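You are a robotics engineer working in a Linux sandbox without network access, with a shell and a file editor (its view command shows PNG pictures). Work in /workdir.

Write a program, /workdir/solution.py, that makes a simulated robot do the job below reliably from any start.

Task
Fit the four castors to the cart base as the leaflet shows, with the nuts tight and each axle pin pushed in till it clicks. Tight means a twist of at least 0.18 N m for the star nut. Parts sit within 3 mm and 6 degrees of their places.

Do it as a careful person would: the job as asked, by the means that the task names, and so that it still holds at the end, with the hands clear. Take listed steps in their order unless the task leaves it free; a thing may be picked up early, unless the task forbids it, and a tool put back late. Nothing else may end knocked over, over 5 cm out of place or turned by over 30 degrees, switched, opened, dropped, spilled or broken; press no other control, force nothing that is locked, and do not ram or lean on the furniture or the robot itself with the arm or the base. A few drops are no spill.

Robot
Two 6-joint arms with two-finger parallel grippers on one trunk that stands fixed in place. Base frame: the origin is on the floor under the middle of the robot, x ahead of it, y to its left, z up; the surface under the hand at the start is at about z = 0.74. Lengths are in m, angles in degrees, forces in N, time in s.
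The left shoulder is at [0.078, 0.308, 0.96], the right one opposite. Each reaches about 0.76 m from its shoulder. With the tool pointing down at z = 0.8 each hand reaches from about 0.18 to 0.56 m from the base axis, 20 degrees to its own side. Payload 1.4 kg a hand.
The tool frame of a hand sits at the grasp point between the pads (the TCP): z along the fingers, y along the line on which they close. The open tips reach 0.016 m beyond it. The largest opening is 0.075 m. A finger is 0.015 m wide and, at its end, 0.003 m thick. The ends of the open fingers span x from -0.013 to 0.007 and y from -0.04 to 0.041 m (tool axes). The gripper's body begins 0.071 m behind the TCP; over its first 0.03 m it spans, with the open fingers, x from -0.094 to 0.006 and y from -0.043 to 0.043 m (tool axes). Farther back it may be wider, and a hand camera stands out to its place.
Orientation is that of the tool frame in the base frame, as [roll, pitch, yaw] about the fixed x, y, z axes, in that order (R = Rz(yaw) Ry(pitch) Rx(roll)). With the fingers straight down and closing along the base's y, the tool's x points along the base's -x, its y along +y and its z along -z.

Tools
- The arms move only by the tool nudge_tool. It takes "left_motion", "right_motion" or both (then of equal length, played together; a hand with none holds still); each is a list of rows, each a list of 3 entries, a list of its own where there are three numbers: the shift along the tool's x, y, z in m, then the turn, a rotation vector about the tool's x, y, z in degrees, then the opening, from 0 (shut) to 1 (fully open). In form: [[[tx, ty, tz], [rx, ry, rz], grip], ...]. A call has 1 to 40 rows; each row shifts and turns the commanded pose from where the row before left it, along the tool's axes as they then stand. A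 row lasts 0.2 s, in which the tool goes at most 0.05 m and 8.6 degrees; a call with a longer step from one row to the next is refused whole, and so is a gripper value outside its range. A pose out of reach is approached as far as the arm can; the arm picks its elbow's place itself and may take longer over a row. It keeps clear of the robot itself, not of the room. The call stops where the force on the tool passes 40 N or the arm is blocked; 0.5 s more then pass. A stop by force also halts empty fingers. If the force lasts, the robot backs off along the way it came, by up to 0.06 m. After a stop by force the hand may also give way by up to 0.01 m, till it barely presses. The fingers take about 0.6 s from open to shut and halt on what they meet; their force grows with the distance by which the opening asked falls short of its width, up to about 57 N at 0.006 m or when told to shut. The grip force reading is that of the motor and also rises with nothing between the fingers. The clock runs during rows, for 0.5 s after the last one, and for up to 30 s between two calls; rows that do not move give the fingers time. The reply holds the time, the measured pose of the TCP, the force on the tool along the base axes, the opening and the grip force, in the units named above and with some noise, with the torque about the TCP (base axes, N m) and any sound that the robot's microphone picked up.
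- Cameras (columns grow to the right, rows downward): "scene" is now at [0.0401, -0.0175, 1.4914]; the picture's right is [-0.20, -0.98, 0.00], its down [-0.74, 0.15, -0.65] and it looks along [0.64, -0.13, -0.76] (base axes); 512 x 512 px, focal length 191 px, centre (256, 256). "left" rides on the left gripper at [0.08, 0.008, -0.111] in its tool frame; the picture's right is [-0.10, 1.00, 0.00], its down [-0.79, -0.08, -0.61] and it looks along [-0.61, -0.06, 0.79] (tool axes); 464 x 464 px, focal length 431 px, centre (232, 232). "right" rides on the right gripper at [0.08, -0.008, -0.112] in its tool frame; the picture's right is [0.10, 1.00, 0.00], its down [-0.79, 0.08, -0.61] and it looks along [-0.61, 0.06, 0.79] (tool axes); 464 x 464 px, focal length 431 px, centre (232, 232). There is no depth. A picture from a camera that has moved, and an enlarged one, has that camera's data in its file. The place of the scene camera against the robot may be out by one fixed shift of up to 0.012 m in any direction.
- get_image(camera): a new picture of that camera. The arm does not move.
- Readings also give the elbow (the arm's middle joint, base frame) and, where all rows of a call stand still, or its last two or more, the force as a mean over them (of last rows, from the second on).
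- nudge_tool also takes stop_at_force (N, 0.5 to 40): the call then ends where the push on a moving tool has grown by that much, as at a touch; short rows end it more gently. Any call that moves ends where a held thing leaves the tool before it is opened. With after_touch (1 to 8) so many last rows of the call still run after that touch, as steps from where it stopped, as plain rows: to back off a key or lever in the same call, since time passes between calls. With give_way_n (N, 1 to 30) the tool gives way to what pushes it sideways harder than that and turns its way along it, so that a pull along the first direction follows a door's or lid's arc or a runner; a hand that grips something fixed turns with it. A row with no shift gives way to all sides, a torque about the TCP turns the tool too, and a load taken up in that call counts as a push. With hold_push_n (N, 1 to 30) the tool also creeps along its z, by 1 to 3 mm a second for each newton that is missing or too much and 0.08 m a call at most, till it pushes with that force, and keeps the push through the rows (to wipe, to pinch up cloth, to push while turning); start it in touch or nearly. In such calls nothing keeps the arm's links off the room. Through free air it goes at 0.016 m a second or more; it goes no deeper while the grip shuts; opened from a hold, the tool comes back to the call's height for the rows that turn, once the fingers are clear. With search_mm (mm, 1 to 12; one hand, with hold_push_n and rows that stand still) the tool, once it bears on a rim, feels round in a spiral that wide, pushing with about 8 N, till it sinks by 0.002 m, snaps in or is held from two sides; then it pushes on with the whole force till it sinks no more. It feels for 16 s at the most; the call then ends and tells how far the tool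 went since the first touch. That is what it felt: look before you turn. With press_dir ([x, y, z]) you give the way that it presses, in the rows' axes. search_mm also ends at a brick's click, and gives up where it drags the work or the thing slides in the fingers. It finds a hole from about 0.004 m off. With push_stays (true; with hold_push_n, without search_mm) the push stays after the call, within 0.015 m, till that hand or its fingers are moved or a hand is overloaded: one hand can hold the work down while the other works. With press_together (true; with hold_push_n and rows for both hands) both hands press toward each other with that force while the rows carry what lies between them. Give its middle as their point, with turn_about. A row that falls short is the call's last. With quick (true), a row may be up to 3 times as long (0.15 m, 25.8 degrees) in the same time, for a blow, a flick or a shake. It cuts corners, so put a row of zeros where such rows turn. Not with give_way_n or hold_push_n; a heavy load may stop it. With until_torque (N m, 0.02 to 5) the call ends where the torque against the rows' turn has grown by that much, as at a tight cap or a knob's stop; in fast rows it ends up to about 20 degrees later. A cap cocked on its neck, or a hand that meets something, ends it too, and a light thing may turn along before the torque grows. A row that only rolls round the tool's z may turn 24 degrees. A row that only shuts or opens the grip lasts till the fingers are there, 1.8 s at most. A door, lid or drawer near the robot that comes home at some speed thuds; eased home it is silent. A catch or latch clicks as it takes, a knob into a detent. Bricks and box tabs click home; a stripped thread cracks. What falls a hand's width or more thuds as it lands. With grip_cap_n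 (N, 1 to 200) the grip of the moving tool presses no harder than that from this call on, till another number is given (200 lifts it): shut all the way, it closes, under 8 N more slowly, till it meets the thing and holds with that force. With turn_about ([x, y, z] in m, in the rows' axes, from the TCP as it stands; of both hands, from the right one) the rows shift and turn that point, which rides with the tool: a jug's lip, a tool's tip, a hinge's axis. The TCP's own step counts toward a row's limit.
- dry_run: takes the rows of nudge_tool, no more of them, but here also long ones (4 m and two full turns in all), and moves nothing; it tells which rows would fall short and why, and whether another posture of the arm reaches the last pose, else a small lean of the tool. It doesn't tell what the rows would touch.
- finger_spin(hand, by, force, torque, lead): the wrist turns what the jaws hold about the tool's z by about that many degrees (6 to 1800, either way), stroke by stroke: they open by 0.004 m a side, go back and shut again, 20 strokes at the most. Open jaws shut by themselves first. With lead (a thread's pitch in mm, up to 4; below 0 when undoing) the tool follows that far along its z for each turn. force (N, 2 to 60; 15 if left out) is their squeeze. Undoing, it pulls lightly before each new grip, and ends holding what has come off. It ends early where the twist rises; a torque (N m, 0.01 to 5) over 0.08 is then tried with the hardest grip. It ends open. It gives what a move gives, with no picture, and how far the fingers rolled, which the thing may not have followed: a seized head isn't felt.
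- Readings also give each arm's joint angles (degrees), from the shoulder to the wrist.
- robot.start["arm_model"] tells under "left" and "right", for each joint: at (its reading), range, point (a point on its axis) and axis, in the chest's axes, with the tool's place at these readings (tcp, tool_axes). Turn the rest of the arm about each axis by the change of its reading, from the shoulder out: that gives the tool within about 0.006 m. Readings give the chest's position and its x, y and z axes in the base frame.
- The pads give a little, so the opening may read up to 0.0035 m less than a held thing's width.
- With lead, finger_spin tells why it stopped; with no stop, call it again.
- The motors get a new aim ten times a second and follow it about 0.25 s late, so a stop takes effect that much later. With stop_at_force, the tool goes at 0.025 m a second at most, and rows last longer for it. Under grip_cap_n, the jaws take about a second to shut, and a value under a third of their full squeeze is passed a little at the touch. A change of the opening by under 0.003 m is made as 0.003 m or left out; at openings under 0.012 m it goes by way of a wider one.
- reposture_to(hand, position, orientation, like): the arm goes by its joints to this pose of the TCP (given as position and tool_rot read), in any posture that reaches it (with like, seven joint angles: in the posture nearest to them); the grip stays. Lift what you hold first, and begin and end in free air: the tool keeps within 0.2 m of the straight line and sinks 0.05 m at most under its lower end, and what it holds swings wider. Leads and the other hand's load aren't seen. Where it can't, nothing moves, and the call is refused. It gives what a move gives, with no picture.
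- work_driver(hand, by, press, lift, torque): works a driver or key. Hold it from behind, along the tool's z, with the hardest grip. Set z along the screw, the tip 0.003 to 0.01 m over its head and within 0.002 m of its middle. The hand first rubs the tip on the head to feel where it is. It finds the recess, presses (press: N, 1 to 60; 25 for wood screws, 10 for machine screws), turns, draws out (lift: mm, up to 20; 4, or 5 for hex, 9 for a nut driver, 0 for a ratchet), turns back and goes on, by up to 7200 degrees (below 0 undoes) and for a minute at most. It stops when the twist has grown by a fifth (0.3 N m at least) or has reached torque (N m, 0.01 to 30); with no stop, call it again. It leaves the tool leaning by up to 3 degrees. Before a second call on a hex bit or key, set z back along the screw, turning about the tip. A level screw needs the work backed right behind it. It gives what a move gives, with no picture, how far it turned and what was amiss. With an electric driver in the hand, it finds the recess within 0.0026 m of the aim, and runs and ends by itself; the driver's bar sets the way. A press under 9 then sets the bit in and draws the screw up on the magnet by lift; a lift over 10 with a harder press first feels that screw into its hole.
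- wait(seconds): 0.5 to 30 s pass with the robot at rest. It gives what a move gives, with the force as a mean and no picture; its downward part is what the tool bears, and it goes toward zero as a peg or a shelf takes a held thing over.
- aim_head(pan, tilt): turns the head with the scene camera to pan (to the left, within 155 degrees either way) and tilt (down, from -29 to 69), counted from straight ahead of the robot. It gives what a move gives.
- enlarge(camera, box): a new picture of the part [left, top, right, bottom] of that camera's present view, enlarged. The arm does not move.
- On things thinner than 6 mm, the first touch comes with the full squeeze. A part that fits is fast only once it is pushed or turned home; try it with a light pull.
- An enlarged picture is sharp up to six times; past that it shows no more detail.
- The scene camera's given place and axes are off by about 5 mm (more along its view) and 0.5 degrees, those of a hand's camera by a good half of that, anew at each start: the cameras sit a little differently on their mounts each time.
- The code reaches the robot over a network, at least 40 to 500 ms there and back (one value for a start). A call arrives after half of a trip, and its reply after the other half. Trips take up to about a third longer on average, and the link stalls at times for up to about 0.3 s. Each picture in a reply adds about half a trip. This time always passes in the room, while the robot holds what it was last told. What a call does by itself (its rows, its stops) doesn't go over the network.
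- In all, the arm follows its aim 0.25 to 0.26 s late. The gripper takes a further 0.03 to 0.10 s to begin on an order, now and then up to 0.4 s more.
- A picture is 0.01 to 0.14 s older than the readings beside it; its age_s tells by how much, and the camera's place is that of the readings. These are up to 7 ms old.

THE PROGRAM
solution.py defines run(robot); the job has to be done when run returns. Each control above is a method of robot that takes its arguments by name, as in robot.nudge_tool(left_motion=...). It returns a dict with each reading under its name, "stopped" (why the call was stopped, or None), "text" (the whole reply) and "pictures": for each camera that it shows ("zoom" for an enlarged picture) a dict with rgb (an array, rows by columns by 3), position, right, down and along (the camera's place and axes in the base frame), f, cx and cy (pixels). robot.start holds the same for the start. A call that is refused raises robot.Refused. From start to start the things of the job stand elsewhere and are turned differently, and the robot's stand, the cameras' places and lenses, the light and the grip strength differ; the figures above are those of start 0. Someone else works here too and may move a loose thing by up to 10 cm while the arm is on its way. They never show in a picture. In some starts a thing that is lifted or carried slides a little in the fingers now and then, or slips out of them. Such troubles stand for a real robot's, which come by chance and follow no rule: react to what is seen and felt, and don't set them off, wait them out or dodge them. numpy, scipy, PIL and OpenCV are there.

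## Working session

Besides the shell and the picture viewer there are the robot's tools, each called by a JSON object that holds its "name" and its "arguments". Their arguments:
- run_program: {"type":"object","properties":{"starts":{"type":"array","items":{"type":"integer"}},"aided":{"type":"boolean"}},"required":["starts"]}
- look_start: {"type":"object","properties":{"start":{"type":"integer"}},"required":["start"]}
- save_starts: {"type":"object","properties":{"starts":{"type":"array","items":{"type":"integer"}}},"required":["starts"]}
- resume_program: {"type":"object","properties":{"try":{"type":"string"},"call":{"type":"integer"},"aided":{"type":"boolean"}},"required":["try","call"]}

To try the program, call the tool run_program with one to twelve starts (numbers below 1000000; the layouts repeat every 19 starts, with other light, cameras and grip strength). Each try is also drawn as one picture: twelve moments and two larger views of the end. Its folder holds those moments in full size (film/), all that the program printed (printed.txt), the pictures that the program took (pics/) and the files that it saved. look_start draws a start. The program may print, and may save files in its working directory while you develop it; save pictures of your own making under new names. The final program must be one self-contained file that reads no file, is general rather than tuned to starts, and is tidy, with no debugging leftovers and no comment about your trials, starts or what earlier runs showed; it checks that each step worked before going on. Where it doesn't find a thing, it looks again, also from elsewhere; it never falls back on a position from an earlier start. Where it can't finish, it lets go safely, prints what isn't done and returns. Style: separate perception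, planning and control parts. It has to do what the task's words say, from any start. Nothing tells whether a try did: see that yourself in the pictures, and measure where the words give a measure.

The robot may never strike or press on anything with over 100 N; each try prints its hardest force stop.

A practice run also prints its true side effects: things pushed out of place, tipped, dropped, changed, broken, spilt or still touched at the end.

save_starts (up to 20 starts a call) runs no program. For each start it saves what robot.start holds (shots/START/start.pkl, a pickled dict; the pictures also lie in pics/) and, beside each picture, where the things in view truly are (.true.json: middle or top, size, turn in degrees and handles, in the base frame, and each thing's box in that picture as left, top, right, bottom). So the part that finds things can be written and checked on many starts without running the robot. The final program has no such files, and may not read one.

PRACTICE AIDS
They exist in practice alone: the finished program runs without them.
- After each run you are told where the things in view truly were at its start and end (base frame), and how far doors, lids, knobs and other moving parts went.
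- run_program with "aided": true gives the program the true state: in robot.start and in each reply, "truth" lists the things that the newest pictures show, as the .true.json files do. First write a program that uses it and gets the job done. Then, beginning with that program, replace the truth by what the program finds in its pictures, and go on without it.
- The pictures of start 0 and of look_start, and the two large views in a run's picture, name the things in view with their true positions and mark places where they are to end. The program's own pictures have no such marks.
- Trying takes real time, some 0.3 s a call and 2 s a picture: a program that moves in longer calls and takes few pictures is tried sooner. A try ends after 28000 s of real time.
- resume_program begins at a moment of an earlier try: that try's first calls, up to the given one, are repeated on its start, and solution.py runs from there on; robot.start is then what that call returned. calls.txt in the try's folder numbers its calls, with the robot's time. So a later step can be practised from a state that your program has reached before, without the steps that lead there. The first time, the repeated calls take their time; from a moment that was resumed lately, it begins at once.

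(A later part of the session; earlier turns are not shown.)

```bash
cd /workdir; cat src/p7_job.py
```

```text
# ---------------------------------------------------------------- control: the job

def feeling(*radii):
    """Sideways offsets with which a part that is held back feels for its place."""
    return [np.zeros(2)] * 3 + [spot[:2] * MM for radius in radii for spot in lathe([(radius, 0)], sides=6)]


FEELS = dict(pad=feeling(1.5, 3), fork=feeling(1.5, 3), nut=feeling(.8, 1.5), wheel=feeling(1.5))
ENOUGH = dict(pad=1.5 * MM, fork=1.5 * MM, nut=2 * MM, wheel=1.5 * MM, pin=7 * MM)   # how near counts as gone in
PIN_AIMS = np.array([0, -1.2, 1.2, 0, -2.4, 2.4]) * MM   # a pin is not steered, but offered at these heights in turn
THREAD_PITCH = 1 * MM
PIN_HOME_GAP = (PIN_HEAD + CHEEK + CATCH) * MM


class Job:
    def __init__(self, robot):
        self.world = World(robot, {hand: Chain(robot.start, hand) for hand in HANDS})
        self.planner = Planner(self.world)
        self.arms = {hand: Arm(robot, hand, self.world.tools[hand]) for hand in HANDS}
        self.chosen = None

    # -- getting about

    def look(self, arm, sought=None):
        hidden = sought in self.world.loose() and not self.world.sees(arm.hand, arm.tool.T, sought)
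        return self.world.look(arm.hand, arm.gap, None if hidden else sought)

    def watch(self, arm, thing):
        """Looks at a thing that has to be there for the work to go on."""
        self.look(arm, thing)
        if thing and thing.lost:
            raise Trouble("the %s is no longer where it was" % thing.kind)

    def travel(self, arm, goal, gap=None):
        """Takes the tool to a pose over everything in the way, with the other arm drawn back."""
        for other in self.arms.values():
            if other is not arm:
                self.park(other)
        self.carry(arm, goal, gap)

    def carry(self, arm, goal, gap=None):
        start = arm.tool.T
        way = self.planner.way(arm.hand, goal, max(arm.gap, gap or 0))
        if way[0, 2, 3] > start[2, 3] + 5 * MM and not arm.follow(line(start, way[0])):
            raise Trouble("the hand was stopped as it rose")
        arm.opening = arm.opening if gap is None else gap
        if not arm.follow(way, line(way[-1], goal), stride=.025 if self.world.held(arm.hand) else arm.STRIDE):
            raise Trouble("the hand was stopped on its way")

    def park(self, arm):
        if arm.parked:
            return
        azimuth = (40 if arm.hand == "left" else -35) * DEG
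        goal = pose(hanging(azimuth), np.r_[arm.chain.root[:2] + .14 * np.array([np.cos(azimuth), np.sin(azimuth)]), .94])
        if self.world.board.lost:
            arm.follow(arm.chain.between(arm.tool.T, goal, np.linspace(0, 1, 21)))
        else:
            self.carry(arm, goal)
        arm.parked = True

    def survey(self):
        for arm in self.arms.values():
            self.park(arm)
        scores = self.world.survey()
        DEBUG("survey", " ".join("%s:%.2f" % (t.kind, s) for t, s in scores.items()), "lost", [p.kind for p in self.world.parts if p.lost])
        return scores

    def visit(self, point, part=None):
        """Takes a hand camera to where it sees a place well; gives the arm."""
        hand, goal = self.planner.vantage(point, part)
        self.travel(self.arms[hand], goal, .07)
        return self.arms[hand]

    def sight(self, part):
        self.watch(self.visit(part.middle, part), part)
        part.sighted = True

    def hunt(self, part):
        """Looks for a lost part with the hand cameras, beginning where it was last."""
        last = part.middle if part.parent else self.world.board.middle
        places = sorted(self.world.grid((-.12, .13), np.arange(-.5, .51, .2)), key=lambda p: np.linalg.norm(p - last))
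        for point in [last] + places:
            if self.look(self.visit(point), part)[part]:
                return
        raise Trouble("a %s is nowhere to be seen" % part.kind)

    def close_in(self, arm, goal, direction, end=0., sought=None):
        """Runs up along a line to a distance from a goal, which is measured anew on the way."""
        if not arm.slide(backed(goal(), end + RUN_UP, direction), .015):
            raise Trouble("the hand was stopped as it came near")
        arm.glide(goal(), direction, end + RUN_UP, end + RUN_UP / 2)
        self.watch(arm, sought)
        return arm.glide(goal(), direction, end + RUN_UP / 2, end)

    def hover(self, arm, part, local, gap, height):
        """Brings open fingers over a place on a loose part; tells whether they are there and the part is where it was."""
        before = part.T
        over = backed(before @ local, height)
        if not part.sighted and not self.world.sees(arm.hand, over, part):
            return self.sight(part)
        self.travel(arm, over, gap)
        self.watch(arm, part)
        DEBUG("hover change", difference(nearest_like(part.kind, part.T, before), before) / spread(1, 1))
        return alike(part.kind, part.T, before)

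    def withdraw(self, arm, gap):
        arm.set_gap(gap)
        arm.slide(backed(arm.tool.T, .045))

    # -- bringing things within reach

    def rake(self, part, gap, hand, behind, way):
        """Draws a part nearer over the board with the tips of the open fingers."""
        arm, local, planned = self.arms[hand], inv(part.T) @ behind, part.T
        if not self.hover(arm, part, local, gap, .05):
            return

        def goal():
            return shift(*part.T[:3, 3] - planned[:3, 3]) @ behind

        self.close_in(arm, goal, UP, sought=part)
        length, outward = min(np.linalg.norm(way), .11), -way / np.linalg.norm(way)
        short = arm.glide(backed(goal(), -length, outward), outward, length, 0, .01, .015)
        self.world.lay(part, backed(part.T, min(0, short + 6 * MM - length), outward), 8, 10)
        clear = backed(arm.tool.T, 6 * MM, outward)
        arm.follow(line(arm.tool.T, clear), line(clear, backed(clear, .06, UP)))
        self.look(arm, part)

    def pull_base(self, goal):
        """Takes the base by its two near pegs and slides it to a pose."""
        base, grips = self.world.base, self.planner.base_handles()
        arms = {self.arms[hand]: grip for hand, grip in grips.items()}
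        for arm, grip in arms.items():
            self.carry(arm, backed(base.T @ grip.T, .07), .035)
            self.watch(arm, self.world.base)
        for arm, grip in arms.items():
            self.close_in(arm, lambda: base.T @ grip.T, UP, sought=base)
        drive({arm: arm.rows([arm.aim] * 5, [0] * 5) for arm in arms})
        DEBUG("base gaps", [arm.gap / MM for arm in arms])
        if all(arm.gap > 2 * MM for arm in arms):
            held = {arm: inv(base.T) @ arm.tool.T for arm in arms}
            for T in list(line(base.T, goal)) + [goal] * 2:
                aims = {arm: arm.chain.inverse(arm.aim) + .7 * (arm.joints(T @ held[arm]) - arm.tool.q) for arm in arms}
                if not drive({arm: arm.rows(line(arm.aim, arm.chain.forward(aims[arm]))[1::2]) for arm in arms}):
                    break
            drive({arm: arm.rows(line(arm.aim, arm.read)[1::2]) for arm in arms})
            seen = [arm.tool.T @ inv(held[arm]) @ grip.T for arm, grip in arms.items()]
            was = [base.T @ grip.T for grip in arms.values()]
            R = turn("z", heading(seen[0][:3, 3] - seen[1][:3, 3]) - heading(was[0][:3, 3] - was[1][:3, 3]))
            move = (np.mean(seen, 0)[:3, 3] - R @ np.mean(was, 0)[:3, 3]) * (1, 1, 0)
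            self.world.lay(base, pose(R, move) @ base.T, 4, 2)
        drive({arm: arm.rows([arm.aim] * 3, [.035] * 3) for arm in arms})
        for arm in arms:
            arm.slide(backed(arm.tool.T, .06, UP))
        for arm in arms:
            self.watch(arm, self.world.base)
        DEBUG("dragged", difference(base.T, goal) / spread(1, 1))

    def bring_base(self):
        """Pulls the base to where the hands reach all of its corners; tells whether it is there already."""
        base, planner = self.world.base, self.planner
        if base.lost:
            self.survey()
        goal = planner.base_goal()
        DEBUG("base", base.T[:2, 3], planner.base_cost(base.T), "goal", goal[:2, 3], planner.base_cost(goal))
        if planner.base_cost(base.T) < planner.base_cost(goal) + 1.5:
            return True
        self.pull_base(goal)

    # -- taking and leaving parts

    def fetch(self, site):
        """Takes up a part for a site, or does something that brings one within reach."""
        world, planner = self.world, self.planner
        lost = [p for p in world.parts if p.kind == site.kind and p.lost]
        if lost:
            self.survey()
        parts = sorted((p for p in world.loose() if p.kind == site.kind), key=lambda p: (p is not self.chosen, p.T[0, 3]))
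        if self.chosen in lost and self.chosen.lost or not parts:
            self.chosen, part = None, self.chosen if self.chosen in lost else lost[0]
            return self.hunt(part)
        for part in parts:
            pick = planner.pick(part, site)
            if pick:
                self.chosen = part
                return self.take(part, pick)
        for part in parts:
            self.chosen, gap = part, dict(pad=40, nut=12).get(part.kind, 20) * MM
            if not part.sighted:
                return self.sight(part)
            sweep = planner.sweep(part, gap)
            pick = None if sweep and part.kind == "pad" and world.is_level(part, part.T) else planner.grab(part)
            if pick:
                return self.take(part, pick)
            if sweep:
                return self.rake(part, gap, *sweep)
            blocker = planner.blocker(part)
            if blocker:
                return self.take(*blocker)
        self.survey()
        raise Trouble("no %s can be got at" % site.kind)

    def take(self, part, pick):
        arm, grip, planned = self.arms[pick.hand], pick.grip, part.T
        if not self.hover(arm, part, pick.before, grip.opening, .055):
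            return

        def found():
            return nearest_like(part.kind, part.T, planned)

        short = self.close_in(arm, lambda: found() @ pick.before, way_out(found() @ pick.before), sought=part)
        if short < 6 * MM:
            arm.set_gap(0, 5)
        DEBUG("gripped", part.kind, "gap %.1f short %.1f" % (arm.gap / MM, short / MM))
        tool, gripped = arm.tool.T, grip.holds(arm.gap)
        slack = (inv(tool) @ found() @ pick.before)[:3, 3] * (1, 0, 1)
        arm.grip = grip.closed(arm.gap)
        if not (gripped and arm.slide(backed(tool, .045), .012) and arm.tool.T[2, 3] > tool[2, 3] + 8 * MM):
            self.withdraw(arm, grip.opening)
            self.planner.failures[part, grip.key] += 1
            part.loosen(spread((4, 4, 0), (0, 0, 8)))
            part.sighted = False
            raise Trouble("the fingers did not get hold of the %s" % part.kind)
        part.put(arm.tool.T @ shift(*slack) @ inv(pick.after) @ inv(found()) @ part.T, arm.tool, spread((1.2, .4, 1.2), (2, 4, 2)))
        part.score = SURE

    def check_hold(self, arm, part):
        if not arm.grip.holds(arm.gap):
            self.world.lose(part)
            arm.set_gap(arm.grip.opening)
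            raise Trouble("the %s slipped out" % part.kind)

    def deliver(self, arm, part, site):
        """Takes a held part to the site, or to a place on its way there or out of the way."""
        self.check_hold(arm, part)
        seen = self.look(arm)[part] > CLEAR[part.kind]
        DEBUG("held", part.kind, "%.2f" % part.score, "gap %.1f" % (arm.gap / MM), "vs grip", difference(nearest_like(part.kind, part.local, inv(arm.grip.T)), inv(arm.grip.T)) / spread(1, 1))
        drop = seen and part.kind == site.kind and self.planner.drop(part, site, arm.hand, arm.grip, True)
        if drop and drop.final:
            if self.enter(arm, part, site, drop):
                return self.release(arm, part, site)
            drop = self.planner.drop(part, site, arm.hand, arm.grip, False)
        self.put_down(arm, part, drop or self.planner.unload(part, arm.hand, arm.grip))

    def put_down(self, arm, part, drop):
        world = self.world
        place, planned = inv(world.board.T) @ drop.goal, part.local

        def goal():
            return drop.tool_pose(part, world.board.T @ place)

        self.travel(arm, backed(goal(), RUN_UP + 5 * MM, UP))
        self.check_hold(arm, part)
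        self.look(arm)
        if not alike(part.kind, part.local, planned):
            return
        arm.glide(goal(), UP, RUN_UP, 2 * MM)
        arm.feed(goal(), UP, .03, lag=3 * MM)
        self.check_hold(arm, part)
        T = part.T
        arm.set_gap(arm.grip.opening)
        world.lay(part, world.lying(part.kind, nearest_like(part.kind, drop.goal, T)[:3, :3], apply(T, part.shape.centre)))
        arm.slide(backed(arm.tool.T, .045))
        self.look(arm, part)

    # -- fitting parts

    def enter(self, arm, part, site, drop):
        """Brings a held part to its site and into it; tells whether it went in."""
        gate, direction, sideways = GATES[part.kind] + 2 * MM, way_in(site), part.kind == "pin"
        aim, planned, start = 0, part.local, gate + RUN_UP + 10 * MM * sideways

        def goal():
            return backed(drop.tool_pose(part, release_pose(site)), aim, UP)

        def inspect(sought=None):
            self.check_hold(arm, part)
            self.look(arm, sought)
            return (part.T[:3, 3] - release_pose(site)[:3, 3]) @ direction

        self.travel(arm, backed(backed(goal(), start, direction), 15 * MM, UP))
        for aim in PIN_AIMS if sideways else (0, 0, 0):
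            self.check_hold(arm, part)
            self.watch(arm, self.world.base)
            if not alike(part.kind, part.local, planned):
                break
            if sideways:
                arm.slide(backed(goal(), start, direction), .015)
            self.close_in(arm, goal, direction, gate)
            inspect()
            DEBUG("gate", part.kind, "aim %.1f" % (aim / MM), site.misfit(part.T)[0] / MM, "%.1f" % (site.misfit(part.T)[1] / DEG), TRUE(part, site))
            for _ in range(1 if sideways else 2):
                if sideways:
                    arm.push(goal(), direction, 2 * MM)
                    self.world.base.loosen(spread((4, 1, 0), (0, 0, 1.5)))
                else:
                    arm.feed(goal(), direction, ENOUGH[part.kind], FEELS[part.kind])
                left = inspect(self.world.base if sideways else None)
                DEBUG("entered", part.kind, "left %.1f" % (left / MM), site.misfit(part.T)[0] / MM, "%.1f" % (site.misfit(part.T)[1] / DEG), TRUE(part, site))
                if left < ENOUGH[part.kind] and not self.world.base.lost:
                    return True
            back = backed(arm.tool.T, start - left, direction)
            arm.swing(np.r_[arm.tool.T[None], line(arm.tool.T, back)], stride=.012)
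            arm.slide(backed(back, 15 * MM, UP))
        self.check_hold(arm, part)
        return False

    def release(self, arm, part, site):
        """Lets go of a part that has gone in, and sees that it stays there."""
        T = part.T
        arm.set_gap(arm.grip.opening)
        site.part = part.put(T if part.kind == "pin" else nearest_like(part.kind, release_pose(site), T), site.parent, spread(1.2, 2))
        arm.slide(backed(arm.tool.T, .045))
        score, (offset, angle) = self.look(arm).get(part), site.misfit(part.T)
        DEBUG("placed", part.kind, score, offset / MM, "%.1f" % (angle / DEG))
        site.done = part.kind in ("pad", "fork", "wheel")
        if site.done and score is not None and (score < CLEAR[part.kind] or np.linalg.norm(offset) > 2.8 * MM or angle > 4 * DEG):
            self.undo(site, score > CLEAR[part.kind])

    def undo(self, site, seen):
        """Takes note that a part is not in its place after all."""
        self.chosen, site.part, site.done = site.part, None, False
        self.world.lay(self.chosen, self.chosen.T).loosen(spread(1, 2))
        self.chosen.lost = not seen
        raise Trouble("the %s does not sit in its place" % site.kind)

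    def tighten(self, site):
        """Runs a nut down its stud, stroke by stroke, and tightens it."""
        nut, (hand, grip, first, last) = site.part, self.planner.arc(site)
        arm, height = self.arms[hand], site.misfit(nut.T)[0][2]

        def at(angle, drop=0.):
            return backed(site.T @ pose(turn("z", angle)) @ grip.T, height - np.asarray(drop)[..., None], UP)

        def turned():
            return np.pi / 2 - wrap(heading((grip.T @ inv(at(first)) @ arm.tool.T @ inv(grip.T))[:3, 0]) + np.pi / 2)

        def measure():
            nut.put(backed(nearest_like("nut", site.T, nut.T), height, UP), self.world.base, 0)
            if self.look(arm, nut)[nut] < CLEAR["nut"]:
                self.withdraw(arm, grip.opening)
                if self.look(arm, nut)[nut] < CLEAR["nut"]:
                    self.undo(site, False)
                raise Trouble("the nut was not in sight")
            DEBUG("nut height %.1f seen" % (height / MM), site.misfit(nut.T)[0] / MM)
            return np.clip(site.misfit(nut.T)[0][2], 0, NUT_PROUD)

        self.travel(arm, backed(at(first), .045), grip.opening)
        self.watch(arm, self.world.base)
        height = measure()
        self.close_in(arm, lambda: at(first), way_out(at(first)))
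        angles, lead = np.linspace(first, last, 13), (first - last) / (2 * np.pi) * THREAD_PITCH
        for stroke in range(int(2 * NUT_PROUD / lead)):
            if stroke % 3 == 2:
                height = (height + measure()) / 2
            arm.home_in(at(first))
            arm.set_gap(0, 3)
            press = 4 * MM * (height > NUT_PROUD - MM)
            DEBUG("stroke", stroke, "gap %.1f" % (arm.gap / MM), difference(arm.tool.T, at(first)) / spread(1, 1))
            drops = np.minimum(np.linspace(0, 4, 13), 1) * press + np.linspace(0, lead, 13)
            free = arm.swing(at(angles, drops), until_torque=.3)
            DEBUG("  end", free, "turned %.0f" % (turned() / DEG), "twist", arm.twist, "u6 %.2f" % ((arm.chain.inverse(arm.aim) - arm.tool.q)[5] / DEG), difference(arm.tool.T, at(first - turned(), lead)) / spread(1, 1))
            height = max(0, height - turned() / (2 * np.pi) * THREAD_PITCH)
            if not free and self.wrench(arm, at, first - turned()):
                self.withdraw(arm, grip.opening)
                site.done = measure() < 1.5 * MM
                return
            arm.set_gap(grip.opening, 3)
            arm.swing(at(np.linspace(last if free else first - turned(), first, 13), np.linspace(press * free, 0, 13)))
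        self.withdraw(arm, grip.opening)
        raise Trouble("the nut does not get tight")

    @staticmethod
    def wrench(arm, at, angle):
        """Turns a nut that has come to its seat a little further; tells whether it then takes enough twist."""
        twists, step = [], 3 * DEG
        for k in range(7):
            arm.swing(at(angle - step * np.array([k, k + 1])), pause=2)
            twists.append(arm.twist)
            DEBUG("  wrench", arm.twist, "u", (arm.chain.inverse(arm.aim) - arm.tool.q) / DEG)
            if k > 2 and np.mean(twists[-2:]) > .42:
                break
        arm.play([arm.read] * 2)
        return np.mean(twists[-2:]) > .3

    def squeeze(self, site):
        """Presses a pin home between the fingers, against the catch on the far cheek."""
        fork, pin = site.parent, site.part
        hand, grip = self.planner.choose(fork, SQUEEZES)
        arm, proud = self.arms[hand], np.clip(-site.misfit(pin.T)[0][0], 0, PIN_PROUD + 6 * MM)

        def goal():
            return fork.T @ shift(y=(proud - PIN_PROUD) / 2) @ grip.T

        self.travel(arm, backed(goal(), .045), grip.opening)
        self.watch(arm, self.world.base)
        self.close_in(arm, goal, way_out(goal()))
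        home = arm.chain.forward(arm.chain.inverse(arm.aim) + arm.joints(fork.T @ shift(y=-PIN_PROUD / 2) @ grip.T) - arm.tool.q)
        arm.play([arm.aim] * 3 + list(line(arm.aim, home)[1::2]) + [home] * 4, np.array([64, 58, 55, 52, 49, 46, 43, 30, 0, 0, 0]) * MM)
        gap, clicked = arm.gap, "snap" in arm.text
        DEBUG("squeezed gap %.1f" % (gap / MM), clicked)
        self.withdraw(arm, 66 * MM)
        if gap < PIN_HOME_GAP - 6 * MM and not clicked:
            if self.look(arm).get(pin, 0) < CLEAR["pin"]:
                self.undo(site, False)
            raise Trouble("the fingers missed the pin")
        pin.put(backed(nearest_like("pin", site.T, pin.T), max(0, gap - PIN_HOME_GAP), way_in(site)), fork, spread(.5, 1))
        site.done = clicked or gap < PIN_HOME_GAP + .5 * MM

    # -- the whole

    def advance(self, site):
        """Does the next thing that a site needs; tells whether it is done."""
        world = self.world
        holding = [(arm, world.held(hand)) for hand, arm in self.arms.items() if world.held(hand)]
        if world.base.lost:
            self.survey()
        elif holding:
            self.deliver(*holding[0], site)
        elif site.part is None:
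            self.fetch(site)
        else:
            (self.tighten if site.kind == "nut" else self.squeeze)(site)
        return site.done

    @staticmethod
    def persist(step, *args, tries=36, troubles=9):
        """Repeats a step until it tells that it is done."""
        reason = "it took too many goes"
        for _ in range(tries):
            try:
                if step(*args):
                    return
            except Trouble as trouble:
                DEBUG("TROUBLE", trouble)
                reason, troubles = trouble, troubles - 1
                if not troubles:
                    break
        raise Trouble(reason)

    def order(self, kind):
        """The sites of one step, the far ones first."""
        middle = self.world.base.T[0, 3]
        return sorted((s for s in self.world.sites if s.kind == kind), key=lambda s: (s.T[0, 3] < middle, s.T[1, 3]))

    def assemble(self):
        self.persist(self.bring_base, tries=6)
        for kind in STEPS:
            for site in self.order(kind):
                self.persist(self.advance, site)
            self.survey()
```

```bash
cd /workdir; cat src/p4_world.py
```

```text
# ---------------------------------------------------------------- perception: the workplace

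TABLE_Z = .74
LEAFLET_X, LEAFLET_HALF = .205, .22   # the leaflet stands behind the middle of the board
WALL = .6                              # the room may end this far beside it
UPRIGHT = np.eye(3)
RESTS = dict(   # the usual ways a thing lies: its turn from upright, the period and the step of its heading
    base=[(UPRIGHT, 180, 4)],
    pad=[(UPRIGHT, 180, 7.5)],
    fork=[(UPRIGHT, 360, 7.5)],
    wheel=[(UPRIGHT, 180, 12)],
    pin=[(UPRIGHT, 360, 15)],
    nut=[(UPRIGHT, 60, 15), (turn("x", 53 * DEG), 360, 20)])
FALLEN = dict(
    base=[], pad=[],
    fork=[(turn("x", 91 * DEG), 360, 10), (turn("x", -96 * DEG), 360, 10), (turn("y", -147 * DEG), 360, 10)],
    wheel=[(turn("x", 90 * DEG), 1, 1), (turn("x", 70 * DEG), 360, 30), (turn("x", 30 * DEG), 360, 20)],
    pin=[(turn("y", -90 * DEG), 1, 1)],
    nut=[(turn("x", 180 * DEG), 60, 15), (turn("x", 90 * DEG), 360, 20)])
TOPS = dict(board=(BOARD_HALF, 0), base=(BASE_HALF, BASE_TOP), pad=(np.array([52, 25]) * MM, PAD_THICK * MM),
            fork=(np.array([52, 18]) * MM, PLATE_THICK * MM), rest=(np.array([20, 7]) * MM, 7 * MM))
ALL_RESTS = {kind: RESTS[kind] + FALLEN[kind] for kind in RESTS}
CLEAR = dict(board=.25, base=.3, pad=.35, fork=.3, wheel=.35, pin=.35, nut=.35, finger=.3)   # least score of a true fit
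SURE = .52                                                                                     # score beyond doubt


class Trouble(Exception):
    """A step that did not work."""


def read_pose(reply, hand):
    return pose(Rotation.from_euler("xyz", reply[hand + "_tool_rot"], degrees=True).as_matrix(), reply[hand + "_position"])


class World:
    """Finds the kit with the head camera and keeps track of it with the hand cameras."""

    def __init__(self, robot, chains):
        self.robot, self.belief = robot, Belief()
        self.board, self.base = Frame(self.belief, "board"), Frame(self.belief, "base")
        self.parts = [Frame(self.belief, kind) for kind in ("pad", "fork", "wheel", "pin", "nut") for _ in range(4)]
        self.sites = leaflet_sites(self.base)
        self.holders, self.mirages, self.head, self.wide = [], [], None, None
        self.spare = Frame(self.belief)
        self.tools, self.cameras, self.fingers = {}, {}, {}
        self.preview = View(robot.start["pictures"][HANDS[0]], Frame(self.belief), near=True)
        for hand, chain in chains.items():
            read = read_pose(robot.start, hand)
            tool = self.tools[hand] = Tool(self.belief, chain, read)
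            mount = inv(read) @ camera_pose(robot.start["pictures"][hand])
            self.cameras[hand] = Frame(self.belief).put(tool.T @ mount, tool, spread(2.3, .3))
            self.fingers[hand] = [Frame(self.belief, "finger", finger_shape(side)).put(tool.T, tool, spread(.1, 0))
                                  for side in (1, -1)]

    # -- what lies where

    def held(self, hand):
        return next((t for t in self.parts if t.parent is self.tools[hand] and not t.lost), None)

    def standing(self):
        return [t for t in [self.board, self.base] + self.parts if not t.lost and not isinstance(t.parent, Tool)]

    def loose(self):
        return [t for t in self.parts if not t.lost and t.parent is self.board]

    def fitted(self, *kinds):
        return [site.part for site in self.sites if site.part and site.kind in (kinds or STEPS)]

    def support(self, points):
        """Height of the flat top under each point."""
        if self.board.lost:
            return np.full(np.shape(points)[:-1], TABLE_Z)
        height = self.board.T[2, 3] - BOARD_THICK
        tops = [self.board] + [h for h in self.holders if h.kind in TOPS]
        for thing in tops if self.base.lost else tops + [self.base] + self.fitted("pad", "fork"):
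            (half, top), T = TOPS[thing.kind], thing.T
            over = (np.abs((points - T[:3, 3]) @ T[:3, :2]) < half).all(-1)
            height = np.maximum(height, over * (T[2, 3] + top))
        return height

    def lying(self, kind, R, point, floor=None):
        """The pose of a thing with these axes whose middle is over the point and which touches what is under it."""
        shape = SHAPES[kind]
        floor = self.support(point) if floor is None else floor
        T = pose(R, point - R @ shape.centre)
        T[..., 2, 3] = floor - (R[..., 2, :] @ shape.corners.T).min(-1)
        return T

    def is_level(self, thing, T):
        """Whether a thing at T lies squarely on what is under it."""
        axis = "xyz".index(SYMMETRY[thing.kind][1] or "z")
        lowest = apply(T, thing.shape.corners)[:, 2].min() - self.support(apply(T, thing.shape.centre))
        return abs(lowest) < 1.5 * MM and abs(wrap(np.arccos(np.clip(T[2, axis], -1, 1)), 90 * DEG)) < 1.5 * DEG

    def lay(self, thing, T, mm=3., deg=5., propped=False):
        """Believes that a loose thing lies at T, with its height and tilt in doubt unless it lies level."""
        if thing is self.board:
            return thing.put(T, None, spread((20, 20, 1), (.05, .05, 2)))
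        height, tilt = (3, 7) if thing is not self.base and (propped or not self.is_level(thing, T)) else (.3, .3)
        return thing.put(T, self.board, spread((mm, mm, height), (tilt, tilt, deg)))

    def lose(self, part):
        """Gives a part up for lost, remembering where it was last."""
        self.lay(part, part.T).lost = True

    def vacant(self, thing, T):
        """Whether a thing could lie at T: not in another part, on the leaflet or where none turned out to be."""
        middle, size = apply(T, thing.shape.centre), np.ptp(thing.shape.corners, axis=0)
        if thing is self.board:
            return True
        x, y, _ = apply(inv(self.board.T), middle)
        if x > LEAFLET_X and abs(y) < LEAFLET_HALF or not (-.215 < x < .34 and abs(y) < WALL):
            return False
        if sum(kind == thing.kind and np.linalg.norm((middle - point)[:2]) < .015 for kind, point in self.mirages) > 1:
            return False
        for other in self.standing():
            apart = np.linalg.norm((other.middle - middle)[:2])
            if other in self.parts and other is not thing and apart < .08:
                depth = max(solid.depth(apply(inv(other.T), middle)[None])[0] for solid in other.shape.solids)
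                if depth > -.35 * size.min() or other.kind == thing.kind and apart < .8 * size[:2].min():
                    return False
        return True

    def share_in_sight(self, hand, T, thing):
        """How much of a thing's outline the hand's camera would see with the tool at T."""
        self.preview.camera.anchor = T @ self.cameras[hand].local
        seen = Fit(self.preview, [thing], self.standing() + self.holders).edges().get(thing, ())
        return len(seen) / len(self.preview.edges(thing.shape, thing.T, clip=False))

    def sees(self, hand, T, thing):
        """Whether the hand's camera would see enough of a thing, and from high enough, to measure it."""
        ray = (T @ self.cameras[hand].local)[:3, 3] - thing.middle
        return ray[2] > .35 * np.linalg.norm(ray) and self.share_in_sight(hand, T, thing) > .55

    # -- finding things in a picture

    def search(self, view, kind, centres, span, rests=None, lift=0., ways=RESTS):
        """Likely poses of a thing within the span of the given points, each with its score and the view."""
        shape, found = SHAPES[kind], []
        for centre in centres:
            floor = self.support(centre) + lift
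            reach = span * view.f / np.linalg.norm(centre - view.camera.T[:3, 3])
            for R in rests or [turn("z", a * DEG) @ R for R, period, step in ways[kind] for a in np.arange(0, period, step)]:
                T = self.lying(kind, R, centre, floor)
                middle = apply(T, shape.centre)
                for score, slid in view.slide(view.edges(shape, T, clip=False), reach, 60, 2):
                    found.append((score, R, view.pixels(middle) + slid, middle[2], floor - lift))
        found.sort(key=lambda f: -f[0])
        guesses = []
        for score, R, uv, z, floor in found[:150]:
            floor_there = self.support(view.on_plane(uv, z))
            point = view.on_plane(uv, z + floor_there - floor)
            guesses.append((score, view, self.lying(kind, R, point, floor_there + lift)))
        return guesses

    def try_fit(self, view, thing, blockers, span=0):
        """The score and the refined pose of one thing, leaving the belief as it is."""
        fit = Fit(view, [thing], blockers)
        found = fit.edges() if span else None
        if found:
            fit.jump(found, span)
        fit.refine((6, 4, 3, 2))
        score, T = fit.scores.get(thing, 0) * min(1, fit.counts.get(thing, 0) / 20), thing.T
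        fit.undo()
        return score, T

    def weigh(self, view, thing, T, blockers, propped=False):
        """The score and the refined pose of a guess at where a lost thing lies."""
        score, T = self.try_fit(view, self.lay(thing, T, propped=propped), blockers, 0 if thing in self.parts else 12)
        thing.lost = True
        if thing.kind == "nut":
            black = view.darkness(thing.shape.solids[0], T, [b for b in blockers if b in self.parts])
            score *= min(1, .7 + black if view.near else .3 + 1.2 * black)
        corners = apply(T, thing.shape.corners)
        sunk = thing in self.parts and corners[:, 2].min() < self.support(corners).min() - MM
        return score - .08 * propped - .08 * sunk, T

    def adopt(self, things, guesses, blockers=(), leeway=.1, tries=4):
        """Gives things of one kind the best of the guessed poses that hold up; those left over are lost.

        A pose counts for less the farther it is from where one of them was last, beyond the leeway."""
        probe, spots = things[0], []
        apart = .6 * np.sort(np.ptp(probe.shape.corners, axis=0))[1]
        last = {thing: thing.T for thing in things if thing.parent}

        def away(T, thing):
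            return np.linalg.norm((apply(T, probe.shape.centre) - apply(last.get(thing, T), probe.shape.centre))[:2])

        def merit(trial):
            distance = min(away(trial[-1], thing) for thing in things)
            return trial[0] - .1 * (distance > apart) - .1 * (distance > .13)

        for thing in things:
            thing.lost = True
        blockers = self.standing() + list(blockers)
        for _, view, T in sorted(guesses, key=merit, reverse=True):
            middle = apply(T, probe.shape.centre)
            spot = next((s for s in spots if np.linalg.norm(middle - s[0]) < apart), None)
            if (len(spot[2]) < tries if spot else len(spots) < len(things) + 6) and self.vacant(probe, T):
                if not spot:
                    spots.append((middle, view, []))
                (spot or spots[-1])[2].append(self.weigh(view, probe, T, blockers))
        spots.sort(key=lambda s: -max(map(merit, s[2])))
        for _, view, tried in spots[:len(things) + 2] if probe in self.parts else []:
            score, T = max(tried, key=merit)
            if .2 < score < SURE + .1:
                closer = self.search(view, probe.kind, [apply(T, probe.shape.centre)], apart, ways=ALL_RESTS)
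                tried += [self.weigh(view, probe, U, blockers) for _, _, U in closer[:30]]
                tried += [self.weigh(view, probe, U, blockers, True) for _, U in sorted(tried, key=merit)[-5:]]
        waiting = list(things)
        for score, T in sorted((t for spot in spots for t in spot[2]), key=merit, reverse=True):
            if waiting and min(score, merit((score, T)) + leeway) > CLEAR[probe.kind] + .05 and self.vacant(waiting[0], T):
                thing = min(waiting, key=lambda t: away(T, t))
                self.lay(thing, T).score = score
                waiting.remove(thing)
        if probe in waiting:
            probe.put(last.get(probe, np.eye(4)), self.board if probe in last else None, 0).lost = True
        DEBUG("adopt", probe.kind, len(things), len(waiting), np.array([max(t[0] for t in s[2]) for s in spots]))

    def confirm(self, view, things, blockers):
        """Fits things to a picture, leaving out those that are not where they were thought to be."""
        scores = {}
        for _ in range(3):
            fit = Fit(view, things, blockers)
            found = fit.edges()
            if found and fit.doubt(found) > 2:
                fit.jump(found, 12 + 3 * fit.doubt(found))
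            fit.refine()
            scores.update({t: s for t, s in fit.scores.items() if fit.counts[t] > 12})
            amiss = [t for t in fit.scores if fit.scores[t] < CLEAR[t.kind]]
            if not any(fit.counts[t] > 12 for t in amiss):
                fit.keep()
                break
            things = [t for t in fit.scores if t not in amiss]
            fit.undo()
        return scores

    # -- the head camera

    def zoom(self, point, half):
        """An enlarged head-camera picture of the surroundings of a point."""
        u, v = self.wide.pixels(point)
        w = int(half * self.wide.f / np.linalg.norm(point - self.head.T[:3, 3]))
        u, v = (int(np.clip(c, w, n - w)) for c, n in zip((u, v), self.wide.limit))
        return View(self.robot.enlarge(camera="scene", box=[u - w, v - w, u + w, v + w])["pictures"]["zoom"], self.head)

    def grid(self, xs, ys):
        return [apply(self.board.T, (x, y, 0)) for x in xs for y in ys]

    def find_board(self):
        self.robot.aim_head(pan=0, tilt=56)
        picture = self.robot.get_image(camera="scene")["pictures"]["scene"]
        self.head = Frame(self.belief).put(camera_pose(picture), None, spread(8, .5))
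        self.wide = View(picture, self.head)
        view = self.zoom(np.array([.5, 0, TABLE_Z]), .6)
        centres = [np.array([x, y, TABLE_Z]) for x in np.arange(.42, .63, .04) for y in np.arange(-.2, .21, .08)]
        headings = [turn("z", a * DEG) for a in np.arange(-12, 12.1, 2)]
        self.adopt([self.board], self.search(view, "board", centres, .05, headings))
        if self.board.lost:
            raise Trouble("the kit's board is not in sight")
        self.confirm(view, [self.board], [])

    def find_base(self):
        view, before = self.zoom(self.board.middle, .36), self.base.T
        self.adopt([self.base], self.search(view, "base", self.grid((-.1, -.03, .04), (-.08, 0, .08)), .05))
        if self.base.lost:
            raise Trouble("the cart base is not in sight")
        self.lay(self.base, nearest_like("base", self.base.T, before))

    def scan(self, view, kind, ways, lift=0.):
        """Likely poses of a thing anywhere in a picture."""
        places = (np.arange(4) + .5) / 4
        centres = [view.on_plane(view.limit * (u, v), self.board.T[2, 3]) for u in places for v in places]
        span = .14 * view.limit[0] * np.linalg.norm(centres[0] - view.camera.T[:3, 3]) / view.f
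        return self.search(view, kind, centres, span, lift=lift, ways=ways)

    def check(self, views):
        """Fits all that stands to the head camera's pictures; gives the best score of each thing."""
        scores = {}
        for view in views:
            for thing, score in self.confirm(view, self.standing(), self.standing() + self.holders).items():
                scores[thing] = max(score, scores.get(thing, 0))
        return scores

    def survey(self):
        """Checks every thing with the head camera and looks for those that are lost; gives their scores."""
        first = not self.holders
        if self.board.lost:
            self.find_board()
        views = [self.zoom(middle, .23) for middle in self.grid([-.005], (.42, .14, -.14, -.42))]
        for _ in range(2):
            if self.base.lost:
                self.find_base()
            for thing, score in self.check(views).items():
                thing.lost = thing.parent is self.board and score < CLEAR[thing.kind] + .05
            if not self.base.lost:
                break
        for ways in (RESTS, ALL_RESTS):
            for kind in ("pad", "fork", "wheel", "pin", "nut"):
                lost = [t for t in self.parts if t.kind == kind and t.lost]
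                if lost:
                    lift = .007 * (first and kind == "pin")
                    guesses = [g for view in views for g in self.scan(view, kind, ways if first else ALL_RESTS, lift)]
                    guesses += [(1, view, t.T) for t in lost for view in views if t.parent and view.inside(view.pixels(t.middle), 25)]
                    self.adopt(lost, guesses)
            self.mirages = self.mirages if all(not t.lost for t in self.parts) else []
        scores = self.check(views)
        if first:
            self.add_holders()
        return scores

    def add_holders(self):
        """Wheels come in cradles and pins on rests, which stay where they are."""
        for part in self.parts:
            if part.kind in ("wheel", "pin") and not part.lost:
                T = pose(turn("z", heading(part.T[:3, 0])), np.r_[part.T[:2, 3], self.board.T[2, 3]])
                self.holders.append(Frame(self.belief, "cradle" if part.kind == "wheel" else "rest").put(T, self.board, 0))
                if part.kind == "pin":
                    part.put(T @ shift(z=.014), self.board, spread((3, 3, .3), (1, 1, 4)))

    # -- the hand cameras

    def hand_view(self, hand, gap):
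        picture = self.robot.get_image(camera=hand)["pictures"][hand]
        tool, camera = self.tools[hand], self.cameras[hand]
        tool.q = tool.chain.inverse(camera_pose(picture) @ inv(camera.anchor))
        tool.drift()
        for finger, side in zip(self.fingers[hand], (1, -1)):
            finger.anchor = shift(y=side * gap / 2)
        return View(picture, camera, near=True)

    def follow_held(self, view, part, blockers):
        """Measures how a part sits in the fingers, where it may have slid or swung, unless something hides it."""
        tool, fingers, slip = part.parent, [b for b in blockers if b.kind == "finger"], spread((1.2, .3, 2.4), (1.5, 4, 1.5))
        part.loosen(.15 * slip)
        seen, whole = (len(Fit(view, [part], others).edges().get(part, ())) for others in (blockers, fingers))
        if seen < .75 * whole:
            return part.score
        score, _ = self.try_fit(view, part, blockers)
        usual, tried = max(SURE, part.score - .08) if seen == whole else CLEAR[part.kind] - .1, []
        self.spare.kind, self.spare.shape = part.kind, part.shape
        for swing, spin in product((0, 8, -8, 18, -18, 30, -30, 45, -45), (0, 15, 30, 45) if part.kind == "nut" else (0,)):
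            if max([score] + [t[0] for t in tried]) < usual:
                T = tool.T @ shift(z=.008) @ pose(turn("y", swing * DEG)) @ shift(z=-.008) @ part.local @ pose(turn("z", spin * DEG))
                tried.append(self.try_fit(view, self.spare.put(T, tool, 2 * slip), fingers, 40))
        best, T = max(tried, key=lambda t: t[0], default=(0, None))
        if best > max(score + .08, CLEAR[part.kind] + .1):
            DEBUG("slid", part.kind, "%.2f -> %.2f" % (score, best), difference(inv(tool.T) @ T, part.local) / spread(1, 1))
            part.put(T, tool, slip)
        part.score = self.confirm(view, [part], blockers).get(part, 0)
        return part.score

    def follow_loose(self, view, part, blockers):
        """Measures where a loose part lies, looking round for it if it is not where it was."""
        before, others = part.T, [b for b in blockers if b not in self.standing() and b is not part]
        if part.lost:
            self.adopt([part], self.scan(view, part.kind, ALL_RESTS), others, .05)
        else:
            part.loosen(spread((1.5, 1.5, .1), (0, 0, 2)))
            score, T = self.try_fit(view, part, blockers, 16)
            if score < SURE:
                centres = [part.middle + (x, y, 0) for x in (-.06, 0, .06) for y in (-.06, 0, .06)]
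                guesses = [(1, view, T), (1, view, before)] + self.search(view, part.kind, centres, .04, ways=ALL_RESTS)
                self.adopt([part], guesses, others, 0)
                self.mirages += [(part.kind, part.middle)] * part.lost
        part.sighted = not part.lost
        return 0 if part.lost else self.confirm(view, [part], blockers).get(part, 0)

    def follow_base(self, view, blockers):
        """Measures where the base lies with what is on it; it is lost if none of that is seen in its place."""
        self.base.loosen(spread((1.5, 1.5, .1), (0, 0, 1)))
        things = [self.base] + self.fitted()
        in_sight = sum(edges[:, 8].sum() for edges in Fit(view, things, blockers).edges().values()) > 60
        scores = self.confirm(view, things, blockers)
        self.base.lost = in_sight and all(score < CLEAR[thing.kind] + .05 for thing, score in scores.items())
        return scores

    def follow_nut(self, view, nut, blockers):
        """Measures how high a nut stands on its stud, whichever way its lobes point."""
        sigma, T = spread((.3, .3, 1.5), (.7, .7, 8)), nut.T
        tried = [self.try_fit(view, nut.put(T @ pose(turn("z", a * DEG)), self.base, sigma), blockers) for a in (0, 15, 30, 45)]
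        nut.put(max(tried, key=lambda t: t[0])[1], self.base, sigma)
        return self.confirm(view, [nut], blockers).get(nut, 0)

    def look(self, hand, gap, sought=None):
        """Updates the belief from a hand-camera picture; gives the score of each thing in sight."""
        view, held, scores = self.hand_view(hand, gap), self.held(hand), {}
        things = self.standing()
        blockers = things + self.holders + self.fingers[hand] + [held] * bool(held)
        if held:
            scores[held] = self.follow_held(view, held, blockers)
        else:
            self.confirm(view, self.fingers[hand], self.fingers[hand])
        for thing in things:
            if thing.parent is self.board:
                thing.loosen(spread((.1, .1, 0), (0, 0, .05)) * (3 if thing is self.base else 1))
        apart = [self.base] + self.fitted() if sought is self.base else [sought]
        scores.update(self.confirm(view, [t for t in things if t not in apart], blockers))
        if sought is self.base:
            scores.update(self.follow_base(view, blockers))
        elif sought:
            scores[sought] = (self.follow_nut if sought in self.fitted() else self.follow_loose)(view, sought, blockers)
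        SHOW(self, view, scores, blockers, sought or held)
        return scores
```

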